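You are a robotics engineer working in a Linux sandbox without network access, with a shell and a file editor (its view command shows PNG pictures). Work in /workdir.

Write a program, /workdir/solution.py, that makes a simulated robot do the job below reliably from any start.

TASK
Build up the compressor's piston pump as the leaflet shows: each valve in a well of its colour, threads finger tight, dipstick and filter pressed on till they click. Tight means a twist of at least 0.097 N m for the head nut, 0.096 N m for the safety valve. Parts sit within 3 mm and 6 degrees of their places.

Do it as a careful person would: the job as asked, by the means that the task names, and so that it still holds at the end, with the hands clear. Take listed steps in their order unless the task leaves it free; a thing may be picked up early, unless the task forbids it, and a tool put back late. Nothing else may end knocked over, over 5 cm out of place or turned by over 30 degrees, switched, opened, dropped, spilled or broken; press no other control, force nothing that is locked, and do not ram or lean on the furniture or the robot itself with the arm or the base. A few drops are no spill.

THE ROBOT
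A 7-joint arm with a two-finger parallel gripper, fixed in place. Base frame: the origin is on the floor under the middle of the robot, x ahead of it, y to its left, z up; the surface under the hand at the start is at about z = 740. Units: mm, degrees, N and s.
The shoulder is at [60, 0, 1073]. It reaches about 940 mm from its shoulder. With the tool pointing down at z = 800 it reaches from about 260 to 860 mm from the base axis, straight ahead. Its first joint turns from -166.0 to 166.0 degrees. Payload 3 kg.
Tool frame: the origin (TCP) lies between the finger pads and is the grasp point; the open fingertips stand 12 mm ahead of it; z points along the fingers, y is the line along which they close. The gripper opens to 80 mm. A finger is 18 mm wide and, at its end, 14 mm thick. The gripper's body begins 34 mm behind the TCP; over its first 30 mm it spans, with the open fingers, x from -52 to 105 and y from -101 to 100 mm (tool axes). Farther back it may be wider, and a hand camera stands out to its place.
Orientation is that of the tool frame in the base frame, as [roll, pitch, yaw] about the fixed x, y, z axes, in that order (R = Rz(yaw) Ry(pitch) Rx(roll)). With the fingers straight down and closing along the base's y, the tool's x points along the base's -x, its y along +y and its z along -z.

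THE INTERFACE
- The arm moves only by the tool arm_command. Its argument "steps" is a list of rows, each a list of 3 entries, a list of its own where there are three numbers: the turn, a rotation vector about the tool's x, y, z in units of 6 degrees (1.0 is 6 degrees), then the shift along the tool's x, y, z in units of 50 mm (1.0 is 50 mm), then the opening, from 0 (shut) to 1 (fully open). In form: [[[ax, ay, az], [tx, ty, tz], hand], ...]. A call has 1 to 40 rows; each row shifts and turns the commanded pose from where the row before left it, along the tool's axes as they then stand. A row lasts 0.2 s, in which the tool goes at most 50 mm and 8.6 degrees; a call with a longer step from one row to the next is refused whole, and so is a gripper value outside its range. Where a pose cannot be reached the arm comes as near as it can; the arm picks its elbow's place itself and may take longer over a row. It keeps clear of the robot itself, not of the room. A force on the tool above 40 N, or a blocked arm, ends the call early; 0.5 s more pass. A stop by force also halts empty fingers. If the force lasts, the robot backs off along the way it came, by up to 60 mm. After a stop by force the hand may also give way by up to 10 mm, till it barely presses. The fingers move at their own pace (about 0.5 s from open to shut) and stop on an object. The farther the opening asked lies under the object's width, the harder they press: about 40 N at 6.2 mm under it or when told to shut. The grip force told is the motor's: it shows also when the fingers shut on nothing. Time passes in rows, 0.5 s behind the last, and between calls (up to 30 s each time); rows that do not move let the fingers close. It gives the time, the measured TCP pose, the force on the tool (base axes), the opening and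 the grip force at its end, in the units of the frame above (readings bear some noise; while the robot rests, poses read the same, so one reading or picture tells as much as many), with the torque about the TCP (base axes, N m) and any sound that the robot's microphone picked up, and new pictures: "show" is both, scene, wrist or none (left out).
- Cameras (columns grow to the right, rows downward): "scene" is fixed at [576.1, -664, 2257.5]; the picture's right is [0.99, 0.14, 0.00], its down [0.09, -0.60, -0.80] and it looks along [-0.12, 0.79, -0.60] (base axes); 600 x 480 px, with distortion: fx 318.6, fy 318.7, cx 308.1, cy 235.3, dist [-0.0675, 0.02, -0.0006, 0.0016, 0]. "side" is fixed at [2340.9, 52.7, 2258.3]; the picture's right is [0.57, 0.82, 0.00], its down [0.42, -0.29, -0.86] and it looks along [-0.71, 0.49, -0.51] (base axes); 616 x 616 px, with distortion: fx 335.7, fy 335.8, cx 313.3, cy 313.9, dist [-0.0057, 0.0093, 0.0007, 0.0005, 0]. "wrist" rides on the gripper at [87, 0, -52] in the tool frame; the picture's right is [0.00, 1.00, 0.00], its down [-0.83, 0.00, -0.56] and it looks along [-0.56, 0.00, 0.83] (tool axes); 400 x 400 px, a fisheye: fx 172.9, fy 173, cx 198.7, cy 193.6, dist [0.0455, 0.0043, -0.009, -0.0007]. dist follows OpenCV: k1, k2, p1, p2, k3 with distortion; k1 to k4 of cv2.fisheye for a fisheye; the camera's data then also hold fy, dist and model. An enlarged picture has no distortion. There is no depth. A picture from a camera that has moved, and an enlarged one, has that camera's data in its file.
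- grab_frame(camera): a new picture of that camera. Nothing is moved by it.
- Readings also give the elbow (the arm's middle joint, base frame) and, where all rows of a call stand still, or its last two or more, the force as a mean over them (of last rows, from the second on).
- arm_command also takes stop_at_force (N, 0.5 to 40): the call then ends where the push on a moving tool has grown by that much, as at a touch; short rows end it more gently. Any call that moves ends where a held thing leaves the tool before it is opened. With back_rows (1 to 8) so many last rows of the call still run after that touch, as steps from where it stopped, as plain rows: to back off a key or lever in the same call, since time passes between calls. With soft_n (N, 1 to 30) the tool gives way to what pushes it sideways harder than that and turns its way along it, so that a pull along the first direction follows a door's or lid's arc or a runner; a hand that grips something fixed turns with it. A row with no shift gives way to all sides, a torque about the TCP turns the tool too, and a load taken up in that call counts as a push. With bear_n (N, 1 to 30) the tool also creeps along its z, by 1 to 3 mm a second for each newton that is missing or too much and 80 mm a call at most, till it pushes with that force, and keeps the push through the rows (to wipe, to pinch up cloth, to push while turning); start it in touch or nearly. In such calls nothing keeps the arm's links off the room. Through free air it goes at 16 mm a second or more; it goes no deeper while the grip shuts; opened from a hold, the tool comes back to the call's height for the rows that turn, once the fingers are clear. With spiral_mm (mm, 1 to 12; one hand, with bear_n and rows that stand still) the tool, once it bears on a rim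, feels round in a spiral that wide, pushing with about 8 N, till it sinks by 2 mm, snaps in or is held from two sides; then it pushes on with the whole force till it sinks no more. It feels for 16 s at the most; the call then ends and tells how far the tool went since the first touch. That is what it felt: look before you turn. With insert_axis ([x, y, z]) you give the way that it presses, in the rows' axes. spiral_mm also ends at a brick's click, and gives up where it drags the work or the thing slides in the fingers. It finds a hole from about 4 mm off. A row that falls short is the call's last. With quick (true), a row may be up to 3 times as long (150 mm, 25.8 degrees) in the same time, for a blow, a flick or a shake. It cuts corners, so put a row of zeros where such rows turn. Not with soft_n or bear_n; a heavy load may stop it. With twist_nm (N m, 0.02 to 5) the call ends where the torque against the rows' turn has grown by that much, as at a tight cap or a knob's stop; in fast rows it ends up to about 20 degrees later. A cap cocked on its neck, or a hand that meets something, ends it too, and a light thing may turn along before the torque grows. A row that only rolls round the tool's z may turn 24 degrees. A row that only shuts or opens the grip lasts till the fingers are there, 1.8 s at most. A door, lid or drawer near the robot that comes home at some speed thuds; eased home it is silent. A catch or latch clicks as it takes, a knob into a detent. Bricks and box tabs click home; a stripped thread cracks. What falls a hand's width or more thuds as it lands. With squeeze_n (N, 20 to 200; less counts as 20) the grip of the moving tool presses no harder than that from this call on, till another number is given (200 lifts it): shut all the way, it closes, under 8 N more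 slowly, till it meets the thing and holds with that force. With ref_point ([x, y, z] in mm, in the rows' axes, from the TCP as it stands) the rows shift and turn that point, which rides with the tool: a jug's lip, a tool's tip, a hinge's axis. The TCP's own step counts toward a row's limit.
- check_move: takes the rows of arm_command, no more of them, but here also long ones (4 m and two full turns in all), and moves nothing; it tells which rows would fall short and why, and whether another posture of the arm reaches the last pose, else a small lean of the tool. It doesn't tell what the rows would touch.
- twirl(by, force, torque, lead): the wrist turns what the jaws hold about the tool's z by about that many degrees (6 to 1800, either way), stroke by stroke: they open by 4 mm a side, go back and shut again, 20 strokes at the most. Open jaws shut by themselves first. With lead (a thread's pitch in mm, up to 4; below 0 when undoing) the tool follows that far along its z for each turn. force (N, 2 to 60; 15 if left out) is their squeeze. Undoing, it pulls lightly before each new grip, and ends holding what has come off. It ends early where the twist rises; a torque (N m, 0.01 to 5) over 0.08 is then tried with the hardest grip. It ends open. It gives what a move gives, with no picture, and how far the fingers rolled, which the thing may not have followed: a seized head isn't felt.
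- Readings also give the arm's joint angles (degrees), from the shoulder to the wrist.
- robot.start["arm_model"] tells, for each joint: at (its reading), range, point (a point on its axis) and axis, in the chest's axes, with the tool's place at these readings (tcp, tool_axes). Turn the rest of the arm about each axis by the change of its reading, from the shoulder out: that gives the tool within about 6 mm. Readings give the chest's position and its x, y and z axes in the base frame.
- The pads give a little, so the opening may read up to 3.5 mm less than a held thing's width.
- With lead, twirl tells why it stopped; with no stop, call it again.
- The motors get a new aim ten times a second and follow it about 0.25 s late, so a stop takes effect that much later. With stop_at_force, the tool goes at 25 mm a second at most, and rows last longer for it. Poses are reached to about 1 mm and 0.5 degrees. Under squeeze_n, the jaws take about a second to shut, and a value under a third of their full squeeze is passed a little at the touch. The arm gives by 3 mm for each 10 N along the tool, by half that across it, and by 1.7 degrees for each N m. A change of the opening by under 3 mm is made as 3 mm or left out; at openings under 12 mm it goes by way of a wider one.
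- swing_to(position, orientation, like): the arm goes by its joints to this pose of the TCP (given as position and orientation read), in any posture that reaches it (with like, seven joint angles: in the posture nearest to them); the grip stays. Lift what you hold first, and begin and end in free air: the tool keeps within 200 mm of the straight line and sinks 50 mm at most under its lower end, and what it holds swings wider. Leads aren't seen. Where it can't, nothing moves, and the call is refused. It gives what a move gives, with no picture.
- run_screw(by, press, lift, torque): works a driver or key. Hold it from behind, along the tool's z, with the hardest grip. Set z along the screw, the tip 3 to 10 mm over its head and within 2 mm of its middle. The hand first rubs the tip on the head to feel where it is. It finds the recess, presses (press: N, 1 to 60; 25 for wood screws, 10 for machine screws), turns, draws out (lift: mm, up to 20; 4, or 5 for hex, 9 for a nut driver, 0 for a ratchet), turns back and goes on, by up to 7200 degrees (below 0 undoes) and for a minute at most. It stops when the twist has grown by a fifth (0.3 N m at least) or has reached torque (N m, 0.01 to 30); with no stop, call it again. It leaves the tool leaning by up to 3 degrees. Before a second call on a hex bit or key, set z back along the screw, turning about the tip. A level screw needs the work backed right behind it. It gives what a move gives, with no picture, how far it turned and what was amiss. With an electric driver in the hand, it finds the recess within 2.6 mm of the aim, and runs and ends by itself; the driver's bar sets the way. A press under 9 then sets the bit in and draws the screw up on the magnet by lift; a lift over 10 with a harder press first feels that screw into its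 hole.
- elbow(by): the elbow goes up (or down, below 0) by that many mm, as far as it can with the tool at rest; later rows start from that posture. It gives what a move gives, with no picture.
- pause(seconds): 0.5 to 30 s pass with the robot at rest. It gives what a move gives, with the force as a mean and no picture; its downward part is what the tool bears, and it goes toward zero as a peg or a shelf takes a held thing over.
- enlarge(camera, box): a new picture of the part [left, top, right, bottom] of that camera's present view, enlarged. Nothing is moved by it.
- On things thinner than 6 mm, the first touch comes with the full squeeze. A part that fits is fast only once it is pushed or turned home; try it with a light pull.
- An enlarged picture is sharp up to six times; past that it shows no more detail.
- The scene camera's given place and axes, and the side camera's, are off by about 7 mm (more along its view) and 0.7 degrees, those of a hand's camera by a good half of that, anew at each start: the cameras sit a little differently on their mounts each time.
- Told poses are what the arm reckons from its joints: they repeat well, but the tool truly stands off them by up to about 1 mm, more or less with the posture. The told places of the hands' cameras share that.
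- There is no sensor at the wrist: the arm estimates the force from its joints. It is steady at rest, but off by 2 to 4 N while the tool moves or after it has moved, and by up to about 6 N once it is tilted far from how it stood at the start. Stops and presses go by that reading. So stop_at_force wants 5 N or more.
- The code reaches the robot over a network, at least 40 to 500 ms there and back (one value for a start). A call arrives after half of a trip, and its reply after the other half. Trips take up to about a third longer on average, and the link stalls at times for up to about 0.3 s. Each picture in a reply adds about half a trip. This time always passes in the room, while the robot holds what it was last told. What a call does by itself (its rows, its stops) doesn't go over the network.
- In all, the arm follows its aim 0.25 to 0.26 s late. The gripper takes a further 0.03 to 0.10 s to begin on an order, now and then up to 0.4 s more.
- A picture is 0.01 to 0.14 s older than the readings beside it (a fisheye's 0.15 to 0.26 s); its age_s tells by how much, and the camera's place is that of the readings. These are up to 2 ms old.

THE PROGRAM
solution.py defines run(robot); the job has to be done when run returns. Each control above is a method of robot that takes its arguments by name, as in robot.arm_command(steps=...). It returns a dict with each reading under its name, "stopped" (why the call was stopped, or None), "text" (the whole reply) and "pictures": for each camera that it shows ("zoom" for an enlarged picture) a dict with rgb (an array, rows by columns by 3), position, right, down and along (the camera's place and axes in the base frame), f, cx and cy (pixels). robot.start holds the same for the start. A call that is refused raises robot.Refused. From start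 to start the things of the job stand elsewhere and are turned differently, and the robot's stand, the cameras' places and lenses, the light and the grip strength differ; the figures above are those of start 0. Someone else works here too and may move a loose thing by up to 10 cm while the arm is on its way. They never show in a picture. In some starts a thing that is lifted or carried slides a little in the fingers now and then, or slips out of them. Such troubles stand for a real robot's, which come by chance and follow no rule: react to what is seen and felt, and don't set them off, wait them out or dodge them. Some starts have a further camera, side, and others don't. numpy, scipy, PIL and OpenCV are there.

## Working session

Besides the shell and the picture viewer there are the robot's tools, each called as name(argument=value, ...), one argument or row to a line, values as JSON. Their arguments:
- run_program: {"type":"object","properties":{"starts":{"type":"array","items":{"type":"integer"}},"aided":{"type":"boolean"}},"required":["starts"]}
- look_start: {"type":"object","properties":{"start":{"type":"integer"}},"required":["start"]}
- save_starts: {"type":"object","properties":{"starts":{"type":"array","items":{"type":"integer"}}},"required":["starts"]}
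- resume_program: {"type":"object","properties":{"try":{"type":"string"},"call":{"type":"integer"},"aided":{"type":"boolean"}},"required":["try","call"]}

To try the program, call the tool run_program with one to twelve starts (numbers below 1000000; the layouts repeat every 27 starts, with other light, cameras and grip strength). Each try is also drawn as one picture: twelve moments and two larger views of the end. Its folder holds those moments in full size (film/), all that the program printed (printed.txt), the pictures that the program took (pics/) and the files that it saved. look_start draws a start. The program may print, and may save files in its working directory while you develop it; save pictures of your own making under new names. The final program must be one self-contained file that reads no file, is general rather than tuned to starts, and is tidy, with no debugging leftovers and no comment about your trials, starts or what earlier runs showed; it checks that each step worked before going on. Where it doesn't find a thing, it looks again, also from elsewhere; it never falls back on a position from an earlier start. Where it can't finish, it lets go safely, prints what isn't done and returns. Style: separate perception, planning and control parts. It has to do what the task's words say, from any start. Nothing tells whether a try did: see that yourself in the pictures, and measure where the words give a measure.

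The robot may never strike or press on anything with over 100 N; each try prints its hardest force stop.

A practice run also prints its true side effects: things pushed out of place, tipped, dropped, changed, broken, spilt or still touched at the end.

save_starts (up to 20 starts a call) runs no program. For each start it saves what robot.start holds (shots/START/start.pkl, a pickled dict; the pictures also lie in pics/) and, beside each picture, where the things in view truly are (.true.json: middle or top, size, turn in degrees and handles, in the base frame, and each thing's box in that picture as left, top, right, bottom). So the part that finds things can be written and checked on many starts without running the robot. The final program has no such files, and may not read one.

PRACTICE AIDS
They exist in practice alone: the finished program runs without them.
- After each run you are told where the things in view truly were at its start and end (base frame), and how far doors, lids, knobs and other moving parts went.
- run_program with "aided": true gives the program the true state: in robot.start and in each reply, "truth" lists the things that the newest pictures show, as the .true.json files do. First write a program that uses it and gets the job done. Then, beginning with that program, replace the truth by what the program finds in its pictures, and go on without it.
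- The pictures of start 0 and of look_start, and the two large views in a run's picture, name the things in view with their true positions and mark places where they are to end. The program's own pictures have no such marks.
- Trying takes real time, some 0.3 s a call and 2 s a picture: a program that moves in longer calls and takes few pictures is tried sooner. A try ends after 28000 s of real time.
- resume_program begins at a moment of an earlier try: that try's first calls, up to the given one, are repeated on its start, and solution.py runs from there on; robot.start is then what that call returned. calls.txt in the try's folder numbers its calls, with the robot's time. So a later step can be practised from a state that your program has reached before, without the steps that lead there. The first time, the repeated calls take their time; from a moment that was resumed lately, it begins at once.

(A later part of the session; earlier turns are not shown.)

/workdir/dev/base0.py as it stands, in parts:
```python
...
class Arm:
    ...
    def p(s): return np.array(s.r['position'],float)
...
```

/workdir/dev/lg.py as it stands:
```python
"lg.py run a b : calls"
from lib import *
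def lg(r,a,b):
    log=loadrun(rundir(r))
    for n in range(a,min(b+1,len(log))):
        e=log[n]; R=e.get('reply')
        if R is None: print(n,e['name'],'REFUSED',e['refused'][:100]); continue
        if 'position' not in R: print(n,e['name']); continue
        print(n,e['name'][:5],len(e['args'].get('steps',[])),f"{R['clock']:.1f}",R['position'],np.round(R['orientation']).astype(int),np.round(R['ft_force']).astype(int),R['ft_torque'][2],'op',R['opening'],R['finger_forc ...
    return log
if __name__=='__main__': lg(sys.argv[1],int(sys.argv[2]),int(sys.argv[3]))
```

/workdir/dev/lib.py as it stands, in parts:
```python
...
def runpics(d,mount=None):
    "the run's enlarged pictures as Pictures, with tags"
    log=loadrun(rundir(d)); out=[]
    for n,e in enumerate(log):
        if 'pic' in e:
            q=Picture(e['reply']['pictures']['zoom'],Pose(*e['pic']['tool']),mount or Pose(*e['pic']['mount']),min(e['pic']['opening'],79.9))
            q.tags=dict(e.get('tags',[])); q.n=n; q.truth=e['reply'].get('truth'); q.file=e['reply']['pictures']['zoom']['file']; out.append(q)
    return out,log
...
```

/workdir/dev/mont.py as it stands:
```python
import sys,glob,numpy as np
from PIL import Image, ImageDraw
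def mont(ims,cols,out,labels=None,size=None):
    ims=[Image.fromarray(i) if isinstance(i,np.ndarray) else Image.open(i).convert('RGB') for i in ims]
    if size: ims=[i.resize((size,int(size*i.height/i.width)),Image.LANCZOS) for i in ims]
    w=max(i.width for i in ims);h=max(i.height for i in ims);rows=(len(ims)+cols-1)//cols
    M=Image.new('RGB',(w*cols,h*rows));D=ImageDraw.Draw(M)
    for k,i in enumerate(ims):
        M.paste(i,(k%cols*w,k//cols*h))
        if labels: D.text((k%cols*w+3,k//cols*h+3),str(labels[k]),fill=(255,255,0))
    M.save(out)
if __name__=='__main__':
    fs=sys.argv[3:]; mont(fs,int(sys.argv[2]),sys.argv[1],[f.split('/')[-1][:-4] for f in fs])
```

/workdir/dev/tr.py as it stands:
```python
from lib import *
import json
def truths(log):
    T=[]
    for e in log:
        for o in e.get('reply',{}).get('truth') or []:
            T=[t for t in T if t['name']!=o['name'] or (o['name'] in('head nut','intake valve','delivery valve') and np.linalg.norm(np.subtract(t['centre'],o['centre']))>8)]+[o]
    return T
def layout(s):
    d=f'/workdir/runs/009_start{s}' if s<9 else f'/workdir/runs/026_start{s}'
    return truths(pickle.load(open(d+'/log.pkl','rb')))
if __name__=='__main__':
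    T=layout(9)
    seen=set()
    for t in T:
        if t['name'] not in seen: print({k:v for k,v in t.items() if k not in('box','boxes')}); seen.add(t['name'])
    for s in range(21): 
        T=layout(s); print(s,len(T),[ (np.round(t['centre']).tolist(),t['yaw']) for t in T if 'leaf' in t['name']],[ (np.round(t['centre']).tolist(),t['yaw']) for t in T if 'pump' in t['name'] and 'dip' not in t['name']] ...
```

```bash
cd /workdir; cat src/h_hand.py src/i_job.py; cat dev/wrapper.py dev/build.sh dev/xbase.py
```

```text
class Hand:
    """Takes parts, and lays, presses or screws them into their seats."""

    TRIES = [(0, 0), (0, 0), (0.7, 0), (-0.7, 0), (0, 0.7), (0, -0.7)]
    PITCH = 1.25
    HARDEST_PUSH = 31.0
    FINGER_TIGHT = 45.0  # the squeeze with which threads are turned

    def __init__(self, arm, eye, scene, planner):
        self.arm, self.eye, self.scene, self.planner = arm, eye, scene, planner
        self.part = self.grasp = self.held = None

    def take(self, part, plan, squeeze):
        """Looks at a part from close by, grips it and lifts it."""
        arm, grasp, level = self.arm, plan.grasp, self.scene.level
        part.pose, arm.opening_aim = plan.source, grasp.opening
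        arm.travel(grasp.at(part.pose, level).shifted(48 * Z))
        picture = self.eye.look(part.corners(), 12)
        pose, agreement = part.measure(picture, 4, 6, self.scene.bodies(part))
        if agreement < 0.45:
            raise Lost(f"the {part.kind.name} is not where it was")
        part.pose, tool = pose, grasp.at(pose, level)
        if self.planner.rate(tool, grasp.opening, part, least=0.3) is None:
            raise Trouble(f"the {part.kind.name} has to be taken another way")
        aim = offset(tool, 0.7 * arm.lag(picture.tool))
        arm.move(aim.shifted(28 * Z))
        if arm.follow([aim], step=4, rest=2, stop_at_force=10) and arm.pose.p[2] > tool.p[2] + 2.5:
            raise Lost(f"something is in the way of the {part.kind.name}")
        arm.set_opening(0, squeeze)
        self.part, self.grasp, self.held = part, grasp, tool.inverse() @ grasp.settled(pose)
        if not arm.holds(grasp.width):
            raise Lost(f"the fingers did not get the {part.kind.name}")
        arm.move(arm.aim.shifted(12 * Z), step=6)
        self.look_at_held(1.0)

    def carry(self, target):
        """Takes the held part, low and at a moderate pace, to somewhere over a pose."""
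        arm, part, goal = self.arm, self.part, target @ self.held.inverse()
        skin = np.vstack([hand_skin(self.grasp.width), self.held @ part.shape.skin(4)])
        way = self.planner.carrying(arm.aim, goal, skin, part, self.held.p)
        if way is None:
            arm.travel(goal.shifted(45 * Z))
        else:
            arm.move(*way, step=20, degrees=8.5)

    def look_at_held(self, reach):
        """Measures how the part sits between the fingers. Returns the tool's pose."""
        if not self.arm.holds(self.grasp.width):
            raise Lost(f"the {self.part.kind.name} slipped out")
        picture = self.eye.look(Body(self.part.shape, self.arm.pose @ self.held).corners(), 8)
        guess = Body(self.part.shape, picture.tool @ self.held)
        for reach in (reach, 2.5):
            spread = np.array([3 * reach, 0.5, 5 * reach, 1, 5 * reach, 1])
            pose, agreement = locate(guess, [picture], spread, self.scene.bodies(self.part), picture.tool)
            if agreement > 0.5:
                self.held = picture.tool.inverse() @ pose
                return picture.tool
        raise Trouble(f"the {self.part.kind.name} cannot be made out between the fingers")

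    def line_up(self, target, entry):
        """Brings the held part just over its entry. Returns the aim that takes it to the target."""
        lags = []
        for height, reach in ((10, 1.0), (4, 0.4)):
            aim = offset(target @ self.held.inverse(), np.mean(lags or [np.zeros(6)], axis=0))
            self.arm.follow([aim.shifted((entry + height) * Z)], step=5, rest=2, stop_at_force=12)
            lags.append(self.arm.lag(self.look_at_held(reach)))
        return offset(target @ self.held.inverse(), np.mean(lags, axis=0))

    def height_over(self, target):
        return (self.arm.pose @ self.held).p[2] - target.p[2]

    def insert(self, step, target):
        """Lowers the held part into its seat, and tries again a little aside where it catches."""
        arm, entry, rest = self.arm, step.entry, step.rest
        self.carry(target.shifted((entry + 10) * Z))
        for x, y in self.TRIES:
            aim = self.line_up(target.shifted((x, y, 0)), entry)
            arm.sounds = ""
            if not arm.follow([aim.shifted(max(rest, entry - 4) * Z)], step=1, rest=1, stop_at_force=8):
                arm.follow([aim.shifted(rest * Z)], step=2.5 if entry > 20 else 1, rest=2,
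                           stop_at_force=14 if step.finish == "press" else 8)
            self.look_at_held(0.6)
            if self.height_over(target) < rest + 2:
                return
            arm.move(arm.aim.shifted((entry + 30 - self.height_over(target)) * Z), step=8)
        raise Trouble(f"the {self.part.kind.name} does not go into its seat")

    def let_go(self, gap):
        self.arm.set_opening(self.grasp.width + 2 * gap)
        self.part = None
        self.arm.move(self.arm.aim.shifted(55 * Z), step=12)

    def set_down(self, target):
        """Puts the held part on the bench, or back on what held it."""
        part = self.part
        self.carry(target.shifted(10 * Z))
        self.arm.follow([self.line_up(target, 0)], step=2, rest=2, stop_at_force=8)
        part.pose = target
        self.let_go(5.5)

    def press(self):
        """Pushes down ever harder till something clicks. Returns whether it did."""
        arm, start = self.arm, self.arm.aim
        for depth in np.arange(1.5, 26, 1.5):
            if "snap" in arm.sounds or "click" in arm.sounds or arm.force[2] > self.HARDEST_PUSH:
                break
            if arm.follow([start.shifted(-depth * Z)]):
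                break
        arm.follow([Pose(np.r_[start.p[:2], arm.pose.p[2]], start.R)], step=5, rest=2)
        return "snap" in arm.sounds or "click" in arm.sounds

    def screw(self, step, target):
        """Turns the held part down its thread, stroke by stroke, and then tightens it."""
        arm, wide = self.arm, self.grasp.width + 2 * step.gap
        first, span = self.planner.stroke(step, target)
        lag = arm.lag(arm.pose) * (1, 1, 0, 1, 1, 0)

        def at(angle, turned):
            height = max(0.0, step.rest - SCREW_LIFT - self.PITCH * turned / 360)
            return offset(first.nudged([0, 0, -height, 0, 0, angle]), lag)

        if arm.aim.angle_to(first) < 6:
            pivot = Pose(target.p)
            arm.follow([pivot @ Pose.level(-0.4 * k * Z, -20 * k) @ pivot.inverse() @ arm.aim
                        for k in (1, 2, 3)], degrees=ROLL, rest=1)
            arm.set_opening(wide, self.FINGER_TIGHT)
            self.part = None
            arm.move(at(0, 0), degrees=ROLL)
        else:
            self.let_go(step.gap)
            arm.set_opening(wide, self.FINGER_TIGHT)
            arm.travel(at(0, 0).shifted(25 * Z))
            arm.follow([at(0, 0)], step=4, rest=2, stop_at_force=10)
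        for turned in range(span, 360 * step.turns + 1, span):
            arm.stroke(at(span, turned), wide)
        twists = [0.0]
        while min(twists[-2:]) < step.twist and len(twists) < 20:
            twists.append(self.tighten([at(angle, np.inf) for angle in range(0, 61, 15)], wide))
            tag('tight', twist=twists[-1])
        arm.move(arm.aim.shifted(55 * Z), step=12)
        if min(twists[-2:]) < step.twist:
            raise Trouble(f"the {step.kind.name} does not get tight")

    def tighten(self, poses, opening):
        """Rolls the shut fingers through these poses. Returns the twist that the hexagon bore, in N m.

        A hexagon that stays behind forces the jaws apart, and its corners then have a known lever.
        """
        arm, widths, grips = self.arm, [], []
        arm.opening_aim = 0
        for pose in poses:
            arm.follow([pose], degrees=ROLL, rest=2)
            widths.append(arm.opening)
            grips.append(arm.reply["finger_force"])
        arm.set_opening(opening, self.FINGER_TIGHT)
        arm.move(poses[0], degrees=ROLL)
        side = self.grasp.width / np.sqrt(3)
        return 0.7 * side * min(grips[1:]) / 1000 if np.ptp(widths[1:]) > 0.06 * self.grasp.width else 0.0


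# ======================================================================================
# The job
# ======================================================================================

class Job:
    """Goes through the leaflet's steps, and checks each before the next."""

    ATTEMPTS = 7

    def __init__(self, robot):
        self.scene, self.arm = Scene(), Arm(robot)
        self.eye, self.planner = Eye(robot, self.arm), Planner(self.arm.kinematics, self.scene)
        self.scout = Scout(self.arm, self.eye, self.scene, self.planner)
        self.hand = Hand(self.arm, self.eye, self.scene, self.planner)
        self.steps = leaflet_steps()

    def run(self):
        self.scout.find_pump()
        self.scout.search(BENCH_KINDS)
        for part, step in self.planner.awkward(self.steps):
            self.clear_out(part, step)
        while self.steps:
            self.do(self.steps[0])
            self.steps.pop(0)

    def clear_out(self, part, step):
        """Moves a part to a better place while the pump is still low, if that can be done."""
        plan = self.planner.moving(part, step, self.scene.pump.pose @ Pose(step.seat))
        if plan:
            try:
                self.hand.take(part, plan, step.squeeze)
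                self.hand.set_down(plan.target)
            except Trouble as trouble:
                print(f"{step.kind.name}: {trouble}")
                self.recover(part, trouble)

    def seat_of(self, step):
        """A step's seat in the base frame. The wells are where the plate has come to lie."""
        plates = [part for part in self.scene.fitted if part.kind is PLATE_KIND]
        seat = self.scene.pump.pose @ Pose(step.seat)
        if step.kind.shape is VALVE:
            seat.p[:2] = (plates[0].pose @ step.seat)[:2]
        return seat

    def do(self, step):
        seat = self.seat_of(step)
        for _ in range(self.ATTEMPTS):
            if not self.scene.of_kind(step.kind):
                self.scout.search([step.kind])
            part, plan, is_direct = self.choose(step, seat)
            try:
                self.hand.take(part, plan, step.squeeze)
                if is_direct:
                    self.fit(step, part, plan.target)
                    return
                self.hand.set_down(plan.target)
            except Trouble as trouble:
                print(f"{step.kind.name}: {trouble}")
                self.recover(part, trouble)
        raise Trouble(f"the {step.kind.name} could not be fitted")

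    def choose(self, step, seat):
        """A part for a step, a plan for it, and whether that takes it straight to its seat."""
        parts = sorted(self.scene.of_kind(step.kind), key=lambda part: abs(radius_of(part.pose.p) - 550))
        for planning in (self.planner.fitting, self.planner.moving):
            for part in parts:
                plan = planning(part, step, seat)
                if plan:
                    return part, plan, planning == self.planner.fitting
        raise Trouble(f"no {step.kind.name} {'can be got at' if parts else 'was found'}")

    def fit(self, step, part, target):
        hand = self.hand
        hand.insert(step, target)
        if step.finish == "screw":
            hand.screw(step, target)
        else:
            if step.finish == "press":
                tag('press', clicked=hand.press())
            hand.let_go(step.gap)
        part.pose = target
        self.inspect(step, part)
        self.scene.loose.remove(part)
        self.scene.fitted.append(part)

    def inspect(self, step, part):
        """Measures where a part has come to sit."""
        pictures = [self.eye.look(part.corners(), 10)]
        if step.kind is PLATE_KIND:
            azimuth = bearing(-self.arm.aim.R[:, 0]) + 180
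            self.arm.travel(Pose(part.pose.p + 80 * Z, fingers_down(azimuth))) if self.planner.rate(Pose(part.pose.p + 80 * Z, fingers_down(azimuth)), 70, part) else None
            pictures.append(self.eye.look(part.corners(), 10))
        yaw = {360: 1, 60: 30, ROUND: 0}[step.kind.period]
        pose, agreement = locate(part, pictures, (1.5, 1.5, 5, 2, 2, yaw), self.scene.bodies(part))
        tag('inspect', off=np.r_[(part.pose.inverse() @ pose).p, pose.tilt], agreement=agreement)
        if step.kind is PLATE_KIND:
            part.pose = refine(part, pictures, (1.5, 1.5, 0, 0, 0, 1), self.scene.bodies(part))[0]

    def recover(self, part, trouble):
        """Gets the hand free after a step went wrong, and finds the part again."""
        arm, hand = self.arm, self.hand
        if hand.part and arm.holds(hand.grasp.width) and not isinstance(trouble, Lost):
            hand.set_down(part.pose)
            return
        here = arm.pose.p
        arm.set_opening(max(arm.opening + 10, arm.opening_aim))
        hand.part = None
        self.scene.forget(part)
        self.scout.search([part.kind, BLOCK_KIND], near=[part.pose.p, here])

    def stand_down(self):
        """Lets go of what the hand may hold, and leaves it high over the bench."""
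        self.arm.rise()


def run(robot):
    job = Job(robot)
    try:
        job.run()
    except (Trouble, robot.Refused) as trouble:
        print(f"Stopped: {trouble}.")
        print("Not done:", ", ".join(step.kind.name for step in job.steps))
    job.stand_down()


# ---------------- development wrapper (not part of the final program) ----------------
import pickle as _pickle, time as _time, traceback as _tb
np.set_printoptions(precision=2,suppress=True,linewidth=200)
class _Tap:
    def __init__(s, robot):
        s._r=robot; s.start=robot.start; s.Refused=robot.Refused; s.log=[]; s.n=0; s.truth={}; s.pics=[]; s.notes=[]
        s.log.append(dict(name='start',args={},reply=s._strip(robot.start)))
    def _strip(s,r):
        if r.get('truth') is not None: s.last_truth=r['truth']
        r=dict(r); r['pictures']={c:{k:v for k,v in p.items() if k!='rgb'} for c,p in r.get('pictures',{}).items()}; return r
    def __getattr__(s,name):
        f=getattr(s._r,name)
        def call(**kw):
            s.n+=1
            try: r=f(**kw)
            except s.Refused as e:
                s.log.append(dict(name=name,args=kw,refused=str(e))); raise
            s.log.append(dict(name=name,args=kw,reply=s._strip(r),real=_time.time())); return r
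        return call
_zoom=Eye.zoom
def _tapped_zoom(self,box):
    p=_zoom(self,box); p.n=TAP.n
    TAP.log[-1]['pic']=dict(tool=(p.tool.p,p.tool.R),mount=(self.mount.p,self.mount.R),opening=self.arm.opening); return p
Eye.zoom=_tapped_zoom
def tag(_t,**kw): TAP.log[-1].setdefault("tags",[]).append((_t,kw))
_run=run
TAP=None
def run(robot):
    global TAP
    TAP=_Tap(robot); t=_time.process_time()
    try: _run(TAP)
    finally:
        _pickle.dump(TAP.log,open('log.pkl','wb')); print('cpu %.0f s, %d calls'%(_time.process_time()-t,TAP.n))
_DIAG=open('diag.txt','w') if __name__!='offline' else None
def diag(*a):
    c=[e for e in TAP.log if 'clock' in e.get('reply',{})][-1]['reply']['clock']
    print(f'[{TAP.n} {c:.0f}s]',*a,file=_DIAG,flush=True)
_tag0=tag
def tag(_t,**kw):
    _tag0(_t,**kw)
    if _t in('press','inspect','tight'): diag('   ',_t,*[f'{k}={np.round(np.float64(v),2)}' for k,v in kw.items()])
def _wrap(cls,name,after):
    f=getattr(cls,name)
    def g(self,*a,**k):
        t=_time.process_time()
        try: r=f(self,*a,**k)
        except Exception as e:
            if not getattr(e,'told',0): diag('   !!',name,repr(e)); e.told=1
            raise
        after(self,r,_time.process_time()-t,*a,**k); return r
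    setattr(cls,name,g)
def _p6(p): return np.round(np.r_[p.p,turn_vector(p.R)],1)
_locate=locate
def locate(body,pictures,*a,**k):
    r=_locate(body,pictures,*a,**k); global _LAST; _LAST=r
    TAP.log[pictures[-1].n].setdefault('fits',[]).append(([n for n,v in globals().items() if v is body.shape][:1],(body.pose.p,body.pose.R),(r[0].p,r[0].R),r[1])); return r
_wrap(Scout,'measure_pump',lambda s,r,t,*a:diag('pump',r,s.scene.pump and (s.scene.pump.pose.p,round(s.scene.pump.pose.yaw,1)),'mount',s.eye.mount.p))
_wrap(Scout,'confirm',lambda s,r,t,k,p:(diag('  rejected',k.name,p.p[:2].round()) if r is None else None,_tag0('confirm',kind=k.name,ok=r is not None)))
_wrap(Scout,'search',lambda s,r,t,*a,**k:(diag('searched',len(s.scene.views),'views; lacks',[k.name for k in BENCH_KINDS if s.scene.lacks(k)]),_tag0('scene',things=[(o.kind.name,o.pose.p,o.pose.R) for o in s.scene.loose],pump=(s.scene.pump.pose.p,s.scene.pump.pose.R))))
def _lean(g): return round(float(Pose(axes=g.pose.R@fingers_down(0).T).tilt))
_wrap(Job,'choose',lambda s,r,t,step,seat:diag(step.kind.name.upper(),'direct' if r[2] else 'MOVE to %s'%r[1].target.p.round(),'r %.0f'%radius_of(r[0].pose.p),'lean',_lean(r[1].grasp),r[1].grasp.pose.p,'cpu %.0f'%t))
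_wrap(Hand,'take',lambda s,r,t,part,plan,sq:diag('    took ag %.2f'%_LAST[1],'off',(plan.source.inverse()@part.pose).p.round(1),'op',s.arm.opening))
_wrap(Hand,'look_at_held',lambda s,r,t,reach:(diag('      held',_p6(s.grasp.pose@s.held),'%.2f'%_LAST[1],'lag',s.arm.lag(r)[:3].round(1),'F',s.arm.force.round(),(s.arm.reply['stopped'] or '')[:12])))
_wrap(Hand,'insert',lambda s,r,t,step,target,*a:diag('    in at',_p6(target.inverse()@s.arm.pose@s.held)))
_wrap(Hand,'screw',lambda s,r,t,*a:diag('    screwed'))
_wrap(Hand,'set_down',lambda s,r,t,*a:diag('    set down'))
_wrap(Job,'run',lambda s,r,t,*a:diag('DONE'))
_wrap(Planner,'moving',lambda s,r,t,part,*a:diag('moving',part.kind.name,'r %.0f'%radius_of(part.pose.p),r and (_lean(r.grasp),r.grasp.pose.p,r.grasp.skew,r.grasp.rake,r.grasp.floor,'to',r.target.p.round()),'cpu %.0f'%t))
_wrap(Planner,'carrying',lambda s,r,t,start,goal,*a:diag('    way',r and (len(r),[int(p.p[2]-740) for p in r[::3]]),'cpu %.1f'%t))
_wrap(Hand,'carry',lambda s,r,t,*a:diag('    carried; q',s.arm.reply['joint angles']))
#!/bin/bash
# build.sh [extra files]: dev build of solution.py
cd /workdir; cat src/*.py "$@" dev/wrapper.py > solution.py; python -c "import ast;ast.parse(open('/workdir/solution.py').read())"

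KN={'copper gasket':COPPER_KIND,'head gasket':MINT_KIND,'valve plate':PLATE_KIND,'cylinder head':HEAD_KIND,'intake valve':VALVE_KINDS['blue'],'delivery valve':VALVE_KINDS['red'],'head nut':NUT_KIND,'safety valve':SAFETY_KIND,'pump dipstick':DIPSTICK_KIND,'filter base':BASE_KIND,'pleated element':ELEMENT_KIND,'filter cover':COVER_KIND,'drilled block':BLOCK_KIND,'leaflet':LEAFLET_KIND}
NK={v:k for k,v in KN.items()}
def setup(robot):
    "a job with the scene from the table"
    J=Job(robot); T=robot.start['truth']
    lay=max(TABLE,key=lambda s:sum(any(n==t['name'] and np.hypot(v[0]-t['centre'][0],v[1]-t['centre'][1])<4 for n,v in TABLE[s][1]) for t in T))
    (x,y,yaw),things=TABLE[lay]; pose=Pose.level((x,y,852),yaw); sc=J.scene
    p=J.scout.overlook(pose.p); J.eye.mount=rough_mount(J.eye.zoom(Scout.FINGERS))[0]; p.camera=p.tool@J.eye.mount; tag('fingers')
    pose=locate(Body(PUMP,pose),[p],(8,8,3,0,0,3))[0]
    if not J.scout.measure_pump(pose): diag('PUMP FAILED'); sc.pump=Body(PUMP,pose); sc.fixtures.append(sc.pump)
    for n,v in things:
        if n=='leaflet' and abs(wrap(v[5]-yaw))>20: continue
        sc.add(Thing(KN[n].shape,Pose(v[:3],turn(v[3:])),KN[n]))
    sc.is_bare=lambda pts:(lambda q:((abs(q[...,0])<540)&(q[...,1]>-190)&(q[...,1]<200)).all(1))(sc.pump.pose.inverse()@pts)
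    J.rng=np.random.default_rng(int(sum(robot.start['pictures']['wrist']['rgb'][100:110,200,0].astype(int))))
    diag('layout',lay); return J
def truth_of(kind,near):
    T=[t for t in TAP.last_truth if t['name']==NK[kind]]
    return min(T,key=lambda t:np.linalg.norm(np.subtract(t['centre'],near)[:2]),default=None)
def tshort(t): return t and (t['centre'],t['yaw'],t['tilt'])
```

```bash
cd /workdir; cat dev/slips.py; python - <<'E'
import pickle,glob,time
for d in sorted(glob.glob('runs/037_*'))[:12]:
    L=pickle.load(open(d+'/log.pkl','rb')); r=[e['real'] for e in L if 'real' in e]; c=[e['reply']['clock'] for e in L if 'clock' in e.get('reply',{})]
    print(d,len(L),time.strftime('%H:%M',time.gmtime(r[0])),time.strftime('%H:%M',time.gmtime(r[-1])),round(c[-1]))
E
grep -l "slipped" runs/*/diag.txt | while read f; do echo $f $(grep -c "slipped" $f); done; cat dev/lib.py
```

```text
"slips.py runs...: where held things left the tool"
from lib import *
import re
for d in sorted(sum([glob.glob(f'/workdir/runs/{r}*') for r in sys.argv[1:]],[])):
    log=pickle.load(open(d+'/log.pkl','rb')); took=None; n_take=len(re.findall('took ag',open(d+'/diag.txt').read()))
    out=[]
    for n,e in enumerate(log):
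        R=e.get('reply',{})
        if 'left the tool' in (R.get('stopped') or ''):
            k=n
            while not (log[k]['name']=='arm_command' and 'squeeze_n' in log[k]['args'] and log[k]['args']['steps'][0][2]==0): k-=1
            G=log[k]['reply']
            out.append(f"   call {n} ({e['name']} {len(e['args'].get('steps',[]))} rows, {n-k} after grip) {R['stopped'][:22]} t+{R['clock']-G['clock']:.1f} sq {log[k]['args']['squeeze_n']} w {G['opening']} moved {np.linalg.norm(np.subtract(R['position'],G['position'])):.0f} up {R['position'][2]-G['position'][2]:.0f} heard {R.get('heard')} op {R['opening']}")
    print(d.split('/')[-1],n_take,'takes'); print(*out,sep='\n') if out else None
runs/037_start108 380 05:29 05:37 654
runs/037_start116 376 05:30 05:38 627
runs/037_start29 391 05:29 05:37 668
runs/037_start3 162 05:29 05:33 271
runs/037_start30 174 05:29 05:33 322
runs/037_start42 409 05:30 05:38 682
runs/037_start66 347 05:29 05:36 570
runs/037_start70 242 05:30 05:34 370
runs/037_start72 377 05:30 05:38 655
runs/037_start86 355 05:29 05:37 593
runs/037_start94 315 05:29 05:36 555
runs/037_start97 251 05:29 05:34 397
runs/032_start1/diag.txt 1
runs/032_start13/diag.txt 1
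runs/032_start25/diag.txt 2
runs/032_start26/diag.txt 1
runs/037_start108/diag.txt 1
runs/037_start29/diag.txt 1
runs/037_start66/diag.txt 1
runs/037_start86/diag.txt 1
runs/037_start97/diag.txt 2
"offline helpers: the program's code plus old logs as Pictures"
import sys,glob,pickle
sys.path.insert(0,'/workdir/dev')
import tools
from tools import loadrun,mont,R_of
import numpy as np
np.set_printoptions(precision=2,suppress=True,linewidth=200)
tag=lambda *a,**k:None
for f in sorted(glob.glob('/workdir/src/*.py')): exec(compile(open(f).read(),f,'exec'))
_th=np.arctan2(.5626,.8267)
NOM=Pose([86.45,0,-52.7],np.array([[0,1,0],[-np.cos(_th),0,-np.sin(_th)],[-np.sin(_th),0,np.cos(_th)]]).T)
def told(p):
    R=np.array([p['right'],p['down'],p['along']]).T; u,_,v=np.linalg.svd(R); return Pose(p['position'],u@v)
def old(p,mount=NOM,opening=None,nom=NOM):
    q=Picture(p,told(p)@nom.inverse(),mount,p.get('opening',80) if opening is None else opening); q.tag=p.get('tag'); return q
def show(pic,bodies=(),k=2,others=(),col=(255,0,255)):
    im=cv2.resize(pic.rgb,None,fx=k,fy=k,interpolation=cv2.INTER_CUBIC)
    for b in bodies:
        s=Sight(pic,b,[o for o in list(bodies)+list(others) if o is not b])
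        for u,v in pic.project(b.pose@s.edges[:,:3]):
            cv2.circle(im,(int(round((u+.5)*k-.5)),int(round((v+.5)*k-.5))),1,col,-1)
    return im
def rect(pic,pose,w,h,res):
    xs=(np.arange(int(w/res))+.5)*res-w/2; ys=h/2-(np.arange(int(h/res))+.5)*res
    a,b=np.meshgrid(xs,ys); uv=pic.project(pose@np.stack([a,b,0*a],-1)).astype(np.float32)
    return cv2.remap(pic.rgb,uv[...,0],uv[...,1],cv2.INTER_CUBIC)
def fitshape(build,x0,pose,pics,spread=(9,9,0,0,0,0),others=(),fixed=(),reaches=(1.5,1,.7,.5,.5,.4),sag=.4):
    "build(**params)->Shape; fits params, pose and a small shift of each picture"
    names=[k for k in x0 if k not in fixed]; x={k:v+(0 if k in fixed else .00137*(i+1)**1.3) for i,(k,v) in enumerate(x0.items())}; free=np.flatnonzero(spread)
    sags=np.zeros((len(pics),3)); nf=len(free); nn=len(names)
    for reach in reaches:
        sh=build(**x); J=[];E=[]
        for n,p in enumerate(pics):
            ps=pose.shifted(sags[n])
            eye=ps.inverse()@p.camera.p; all_=sh.edges_from(eye); mask=p.shows(ps@all_[:,:3],[Body(sh,ps),*others])
            S=Sight(p,Body(sh,ps),others); pl=p.camera.inverse()@ps
            if len(S.edges)<5: continue
            S.search(pl,reach); e=S.errors(pl); cols=np.zeros((len(e),nf+nn+sags.size))
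            for c,i in enumerate(free): cols[:,c]=(S.errors(pl.nudged(np.eye(6)[i]*1e-3))-e)/1e-3
            for i in range(3): cols[:,nf+nn+3*n+i]=(S.errors(p.camera.inverse()@ps.shifted(np.eye(3)[i]*1e-3))-e)/1e-3
            for c,k in enumerate(names):
                for h in(1e-5,-1e-5):
                    ed=build(**{**x,k:x[k]+h}).edges_from(eye)
                    if len(ed)==len(mask): break
                S.edges=ed[mask]; cols[:,nf+c]=(S.errors(pl)-e)/h
            J.append(cols); E.append(e)
        J=np.vstack(J);E=np.concatenate(E); d=np.zeros(J.shape[1])
        pr=np.r_[np.full(nf+nn,.5),np.full(sags.size,9/sag**2)]; cur=np.r_[np.zeros(nf+nn),sags.ravel()]
        for _ in range(8):
            w=1/(1+((E+J@d)/max(.6,reach))**2); H=(J.T*w)@J+np.diag(pr); d=-np.linalg.solve(H,(J.T*w)@E+pr*cur)
        st=np.zeros(6); st[free]=d[:nf]; pose=pose.nudged(st); sags+=d[nf+nn:].reshape(-1,3)
        for k,v in zip(names,d[nf:]): x[k]+=v
    sd=np.sqrt(np.diag(np.linalg.inv(H)))[nf:]
    print('pose',pose.p,round(pose.yaw,2),'med',round(float(np.median(abs(E))),2),'sag',abs(sags).max(0),'\n   ',' '.join(f'{k}={x[k]:.2f}({s:.2f})' for k,s in zip(names,sd)))
    return build(**x),[pose.shifted(s) for s in sags]
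def runpics(d,mount=None):
    "the run's enlarged pictures as Pictures, with tags"
    log=loadrun(rundir(d)); out=[]
    for n,e in enumerate(log):
        if 'pic' in e:
            q=Picture(e['reply']['pictures']['zoom'],Pose(*e['pic']['tool']),mount or Pose(*e['pic']['mount']),min(e['pic']['opening'],79.9))
            q.tags=dict(e.get('tags',[])); q.n=n; q.truth=e['reply'].get('truth'); q.file=e['reply']['pictures']['zoom']['file']; out.append(q)
    return out,log
def rundir(d):
    import os
    if d.startswith('/'): return d
    if '.' in d: d=d.replace('.','_start')
    return f'/workdir/runs/{d}' if os.path.isdir(f'/workdir/runs/{d}') else glob.glob(f'/workdir/runs/{d}*')[0]
```

```bash
cd /workdir/dev; python slips.py 02 03 2>/dev/null | cut -c1-170 | grep -v " 0 takes"
```

```text
(no output)
```

```bash
cd /workdir/dev; python slips.py 028 029 030 031 032 037 2>&1 | cut -c1-170 | tail -80
```

```text
028_start0 0 takes
029_start0 3 takes
029_start11 8 takes
029_start15 2 takes
030_start0 8 takes
   call 206 (swing_to 0 rows, 3 after grip) the held thing left th t+5.2 sq 40.0 w 15.5 moved 277 up 274 heard thud op 0.0
   call 268 (arm_command 9 rows, 2 after grip) stopped in row 4: the  t+3.1 sq 40.0 w 15.1 moved 150 up 150 heard None op 0.0
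030_start11 1 takes
   call 63 (swing_to 0 rows, 3 after grip) the held thing left th t+6.1 sq 20 w 56.0 moved 411 up 274 heard thud op 37.8
030_start15 13 takes
031_start0 0 takes
031_start11 9 takes
031_start13 0 takes
032_start0 10 takes
032_start1 4 takes
   call 113 (arm_command 33 rows, 3 after grip) stopped in row 26: the t+8.3 sq 20 w 55.9 moved 308 up 160 heard thud op 34.2
032_start12 1 takes
032_start13 5 takes
   call 143 (arm_command 40 rows, 3 after grip) stopped in row 11: the t+7.1 sq 40.0 w 56.1 moved 112 up 91 heard None op 0.0
032_start14 2 takes
032_start21 9 takes
032_start22 1 takes
032_start23 11 takes
032_start24 10 takes
032_start25 13 takes
   call 267 (arm_command 32 rows, 3 after grip) stopped in row 21: the t+7.3 sq 40.0 w 15.6 moved 221 up 116 heard thud op 0.0
   call 329 (arm_command 31 rows, 3 after grip) stopped in row 18: the t+6.8 sq 40.0 w 15.6 moved 206 up 98 heard None op 0.0
032_start26 4 takes
   call 160 (arm_command 34 rows, 3 after grip) stopped in row 21: the t+7.7 sq 40.0 w 56.0 moved 128 up 121 heard thud op 0.0
032_start3 0 takes
037_start108 16 takes
   call 66 (arm_command 7 rows, 2 after grip) stopped in row 7: the  t+2.1 sq 20 w 55.5 moved 14 up 14 heard None op 39.5
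037_start116 14 takes
037_start29 15 takes
   call 66 (arm_command 7 rows, 2 after grip) stopped in row 3: the  t+1.5 sq 20 w 55.7 moved 7 up 7 heard None op 41.0
037_start3 7 takes
037_start30 8 takes
037_start42 16 takes
037_start66 14 takes
   call 141 (arm_command 10 rows, 5 after grip) stopped in row 10: the t+10.6 sq 40.0 w 56.0 moved 672 up 8 heard None op 4.4
037_start70 12 takes
037_start72 15 takes
037_start86 14 takes
   call 80 (arm_command 7 rows, 2 after grip) stopped in row 6: the  t+1.9 sq 20 w 55.8 moved 13 up 13 heard None op 39.4
037_start94 12 takes
037_start97 12 takes
   call 57 (arm_command 4 rows, 1 after grip) stopped in row 4: the  t+1.5 sq 40.0 w 56.0 moved 12 up 12 heard None op 0.0
```

```bash
cd /workdir; head -12 runs/037_start97/diag.txt | cut -c1-200; sed -n 10,24p runs/037_start66/diag.txt | cut -c1-200; cd dev; python lg.py 037.66 133 143 | cut -c1-220; python lg.py 037.97 50 58 | cut -c1-220; cat va.py vf.py det.py
```

```text
[17 20s] pump True (array([601.62, 319.09, 852.23]), np.float64(-44.8)) mount [ 81.89  -1.88 -45.74]
[17 20s] layout 16
[41 62s]       held [ 0.4 -0.1  0.1  0.2  0.4 -0.1] 0.85 lag [-0.3 -0.   0.9] F [ 1. -2. -1.] 
[41 62s]     took ag 0.85 off [-0.3  0.6  0.3] op 56.0
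[41 62s]     way (2, [30]) cpu 0.8
[42 64s]     carried; q [54.7, 26.6, 0.3, 135.9, -1.7, 17.6, 100.6]
[44 66s]       held [ 0.4 -0.1  0.1  0.3  0.4 -0.1] 0.87 lag [-0.7 -0.3  0.6] F [ 1. -2. -1.] 
[46 67s]       held [ 0.4 -0.1  0.2  0.3  0.4 -0.1] 0.85 lag [-0.5 -0.9  0.4] F [ 1. -2.  0.] 
[49 73s]     set down
[57 88s]    !! take Lost('it slipped out of the fingers')
[57 88s] trouble valve plate it slipped out of the fingers
[67 106s]       held [ 0.5 -0.1 -0.  -0.4 -0.3 -0.4] 0.95 lag [-0.2  0.4  1.2] F [ 1. -0.  0.] 
[121 197s] drag copper gasket 6 wanted [-35.  20.] 15 got [-20.  15.   0.] 10.0 F [ 1.8 -0.9  5.9] None
[129 212s] drag copper gasket 14 wanted [ 35. -20.] 15 got [ 32. -16.   0.] 13.0 F [-3.7  1.8 13.8] None
[138 230s]       held [ 0.4  0.1  0.   0.2 -0.1  0. ] 0.77 lag [1.  1.1 0.2] F [ 0.  1. -4.] 
[138 230s]     took ag 0.77 off [-0.4 -0.3  0.7] op 56.0
[141 239s] trouble valve plate it slipped out of the fingers
[151 257s]       held [ 0.2 -0.1  0.  -0.3 -0.9 -0.1] 0.90 lag [ 1.1  0.4 -1. ] F [ 1.  1. -1.] 
[151 257s]     took ag 0.90 off [0.5 0.1 1.4] op 15.4
[151 257s]     way (2, [30]) cpu 0.9
[152 260s]     carried; q [46.2, 17.0, 0.5, 156.3, -3.0, 7.9, -40.5]
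[154 261s]       held [ 0.2 -0.1  0.   0.3 -0.9 -0.8] 0.89 lag [ 1.1  0.6 -0.9] F [-1.  2. -1.] 
[156 263s]       held [ 0.3 -0.  -0.1  0.4 -0.7 -1.4] 0.95 lag [ 1.3  0.4 -0.7] F [0. 0. 0.] 
[159 269s]     set down
[168 287s]       held [ 0.4  0.1 -0.1  0.1 -0.   0. ] 0.90 lag [ 0.7 -1.4  0. ] F [ 0.  1. -1.] 
[168 287s]     took ag 0.90 off [-0.4 -0.   0.6] op 55.4
[168 287s]     way (2, [30]) cpu 0.9
133 enlarge
134 arm_c 3 224.3 [201.5, 686.3, 782.3] [180   0 -36] [1 1 0] -0.01 op 66.4 0.1  
135 arm_c 9 226.8 [201.4, 686.1, 754.3] [180   0 -36] [0 2 0] 0.09 op 66.4 0.0  
136 arm_c 3 228.3 [201.4, 686.1, 754.4] [180   0 -36] [ 0  0 -2] 0.03 op 56.0 31.1  
137 arm_c 4 229.8 [201.2, 685.4, 766.3] [180   0 -36] [ 0  1 -4] -0.25 op 56.0 30.8  
138 enlarge
139 arm_c 10 233.1 [201.6, 685.9, 1034.4] [180   0 -36] [ 0 -1 -5] -0.05 op 56.0 31.3  
140 swing 0 236.3 [712.7, 251.2, 1035.5] [ 180    0 -120] [ 1  2 -5] 0.0 op 56.0 31.4  
141 arm_c 10 238.9 [714.3, 251.8, 762.9] [-180    0 -120] [0 0 1] 0.16 op 4.4 0.0  stopped in row 10: the held thing left the tool; t
142 arm_c 3 241.3 [714.8, 251.1, 761.7] [-180    0 -120] [ 1 -1  1] 0.14 op 79.6 0.1  
143 arm_c 10 244.0 [713.6, 251.0, 1034.3] [-180    0 -120] [-1  0 -1] -0.14 op 79.6 0.0  
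50 arm_c 8 76.4 [343.3, 407.7, 1034.6] [-179    1  136] [ 1 -1  0] 0.0 op 66.8 0.2  
51 swing 0 78.6 [505.9, 539.5, 1034.9] [180   0 129] [ 0 -3  0] -0.19 op 66.8 0.0  
52 arm_c 9 81.0 [508.5, 543.7, 802.1] [-180    0  129] [ 2 -2  1] -0.06 op 66.8 0.1  
53 enlarge
54 arm_c 3 82.7 [509.8, 544.3, 782.5] [180   0 129] [ 0 -2  0] -0.02 op 66.8 0.1  
55 arm_c 9 85.1 [509.2, 544.1, 754.2] [180   0 129] [ 0 -2  2] 0.05 op 66.8 0.0  
56 arm_c 3 86.5 [509.0, 544.0, 754.3] [180   0 129] [ 0 -3  4] 0.1 op 56.0 32.8  
57 arm_c 4 88.0 [509.0, 543.9, 766.1] [-180    0  129] [ 1 -1  1] -0.07 op 0.0 2.1  stopped in row 4: the held thing left the tool; th
58 arm_c 3 89.8 [509.1, 544.2, 766.4] [-180    0  129] [ 2 -1  1] -0.07 op 80.1 0.1  
"va.py run:n run:n ... : the pictures at or after these calls"
from lib import *
ims=[];L=[];C={}
for a in sys.argv[1:]:
    r,n=a.split(':')
    if r not in C: C[r]=runpics(r)[0]
    p=next(p for p in C[r] if p.n>=int(n)); ims.append(p.rgb); L.append(f'{r} {p.n}')
cols=min(len(ims),3 if len(ims)<=6 else 4)
mont(ims,cols,'/workdir/view/a.png',L,size=min(600,1600//cols))
"vf.py run n n n... : pictures with their last fit drawn"
from lib import *
P,log=runpics(sys.argv[1]); ns=[int(a) for a in sys.argv[2:]]; ims=[];L=[]
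for n in ns:
    p=min(P,key=lambda p:abs(p.n-n)); f=log[p.n].get('fits',[])
    B=[Body(globals()[f[-1][0][0]],Pose(*f[-1][2]))] if f and f[-1][0] else []
    ims.append(show(p,B,k=2)); L.append(f'{p.n} {f[-1][3]:.2f}' if f else str(p.n))
cols=min(len(ims),3 if len(ims)<=6 else 4)
mont(ims,cols,'/workdir/view/a.png',L,size=min(600,1600//cols))
from tr import *
import time
KN={'copper gasket':COPPER_KIND,'head gasket':MINT_KIND,'valve plate':PLATE_KIND,'cylinder head':HEAD_KIND,'intake valve':VALVE_KINDS['blue'],'delivery valve':VALVE_KINDS['red'],'head nut':NUT_KIND,'safety valve':SAFETY_KIND,'pump dipstick':DIPSTICK_KIND,'filter base':BASE_KIND,'pleated element':ELEMENT_KIND,'filter cover':COVER_KIND,'drilled block':BLOCK_KIND,'leaflet':LEAFLET_KIND,'pump':PUMP_KIND}
if __name__=='__main__':
  names=[n for n in KN if len(sys.argv)<2 or any(a in n for a in sys.argv[1:])]
  R={n:[] for n in names}; t0=time.time()
  for s in range(9,21):
    P,log=runpics(f'/workdir/runs/026_start{s}'); P=[p for p in P if 'survey' in p.tags]; T=truths(log); bench=bench_colour(P); PP=[Paints(p,bench) for p in P]
    for n in names:
        k=KN[n]; F=sorted([f for pp in PP for f in pp.spot(k,740)],key=lambda f:-f[0]); C=[]
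        for sc,po in F:
            if all(np.linalg.norm(po.p-q.p)>(15 if k.count>1 else 40) for _,q in C): C.append((sc,po))
        good=C[:k.count]; nxt=C[k.count][0] if len(C)>k.count else 0
        tt=[t for t in T if t['name']==n]; off=np.array([0,96.5,0]) if n=='leaflet' else np.zeros(3)
        err=max([min([np.linalg.norm((po@off)[:2]-t['centre'][:2]) for _,po in good] or [999]) for t in tt] or [-1])
        ye=wrap(good[0][1].yaw-tt[0]['yaw'],180) if tt and good and k.period==360 else 0
        R[n].append(f"{min([g[0] for g in good] or [0])*(len(good)==k.count)*100:3.0f}/{nxt*100:2.0f} {err:3.0f}"+(f"{ye:+3.0f}" if k.period==360 else '   '))
  for n in names: print(f'{n[:10]:10}','|'.join(R[n]))
  print(time.time()-t0)
```

```bash
cd /workdir/dev; cat tools.py | head -60; cat tr.py; python - <<'E'
from lib import *
ims=[];L=[]
for s in (3,29,30,42,66,70,72,86,94,97,108,116):
    P,log=runpics(f'037.{s}'); P=[p for p in P if 'survey' in p.tags]
    ims.append(P[3].rgb); L.append(str(s))
print(ims[0].shape)
mont(ims,4,'/workdir/view/a.png',L,size=450)
E
```

```text
import sys,json,pickle,numpy as np,cv2
sys.path.insert(0,'/workdir/dev')
from base0 import *
from mont import mont
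from PIL import Image
def loadpic(path):
    d=json.load(open(path[:-4]+'.json')); d={k:(np.array(v) if isinstance(v,list) else v) for k,v in d.items()}; d['rgb']=np.array(Image.open(path).convert('RGB')); return d
def rectify(pic,c,yaw,w,h,res):
    xs=(np.arange(int(w/res))+.5)*res-w/2; ys=h/2-(np.arange(int(h/res))+.5)*res
    X,Y=np.meshgrid(xs,ys); P=np.stack([X.ravel(),Y.ravel(),0*X.ravel()],-1)@Rz(yaw).T+c
    uv=project(pic,P).astype(np.float32).reshape(X.shape+(2,))
    return cv2.remap(pic['rgb'],uv[...,0],uv[...,1],cv2.INTER_CUBIC)
def grid(im,res,step=10):
    im=im.copy(); h,w=im.shape[:2]
    for k in range(-50,51):
        x=int(round(w/2+k*step/res-.5)); y=int(round(h/2+k*step/res-.5))
        col=(255,255,0) if k%5==0 else (0,255,255)
        if 0<=x<w: im[::4,x]=col
        if 0<=y<h: im[y,::4]=col
    return im
import glob,os
def loadrun(d):
    "log entries with rgb put back"
    log=pickle.load(open(d+'/log.pkl','rb'))
    nums=sorted({int(os.path.basename(f).split('_')[0]) for f in glob.glob(d+'/pics/*.png')})
    es=[e for e in log if 'reply' in e and e['reply'].get('pictures')]
    if len(nums)!=len(es): print('mismatch',len(nums),len(es))
    for k,e in zip(nums,es):
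        for c,p in e['reply']['pictures'].items():
            f=f'{d}/pics/{k:03d}_{c}.png'; p['file']=f
            if os.path.exists(f): p['rgb']=np.array(Image.open(f).convert('RGB'))
    return log
from lib import *
import json
def truths(log):
    T=[]
    for e in log:
        for o in e.get('reply',{}).get('truth') or []:
            T=[t for t in T if t['name']!=o['name'] or (o['name'] in('head nut','intake valve','delivery valve') and np.linalg.norm(np.subtract(t['centre'],o['centre']))>8)]+[o]
    return T
def layout(s):
    d=f'/workdir/runs/009_start{s}' if s<9 else f'/workdir/runs/026_start{s}'
    return truths(pickle.load(open(d+'/log.pkl','rb')))
if __name__=='__main__':
    T=layout(9)
    seen=set()
    for t in T:
        if t['name'] not in seen: print({k:v for k,v in t.items() if k not in('box','boxes')}); seen.add(t['name'])
    for s in range(21): 
        T=layout(s); print(s,len(T),[ (np.round(t['centre']).tolist(),t['yaw']) for t in T if 'leaf' in t['name']],[ (np.round(t['centre']).tolist(),t['yaw']) for t in T if 'pump' in t['name'] and 'dip' not in t['name']])
(400, 400, 3)
```

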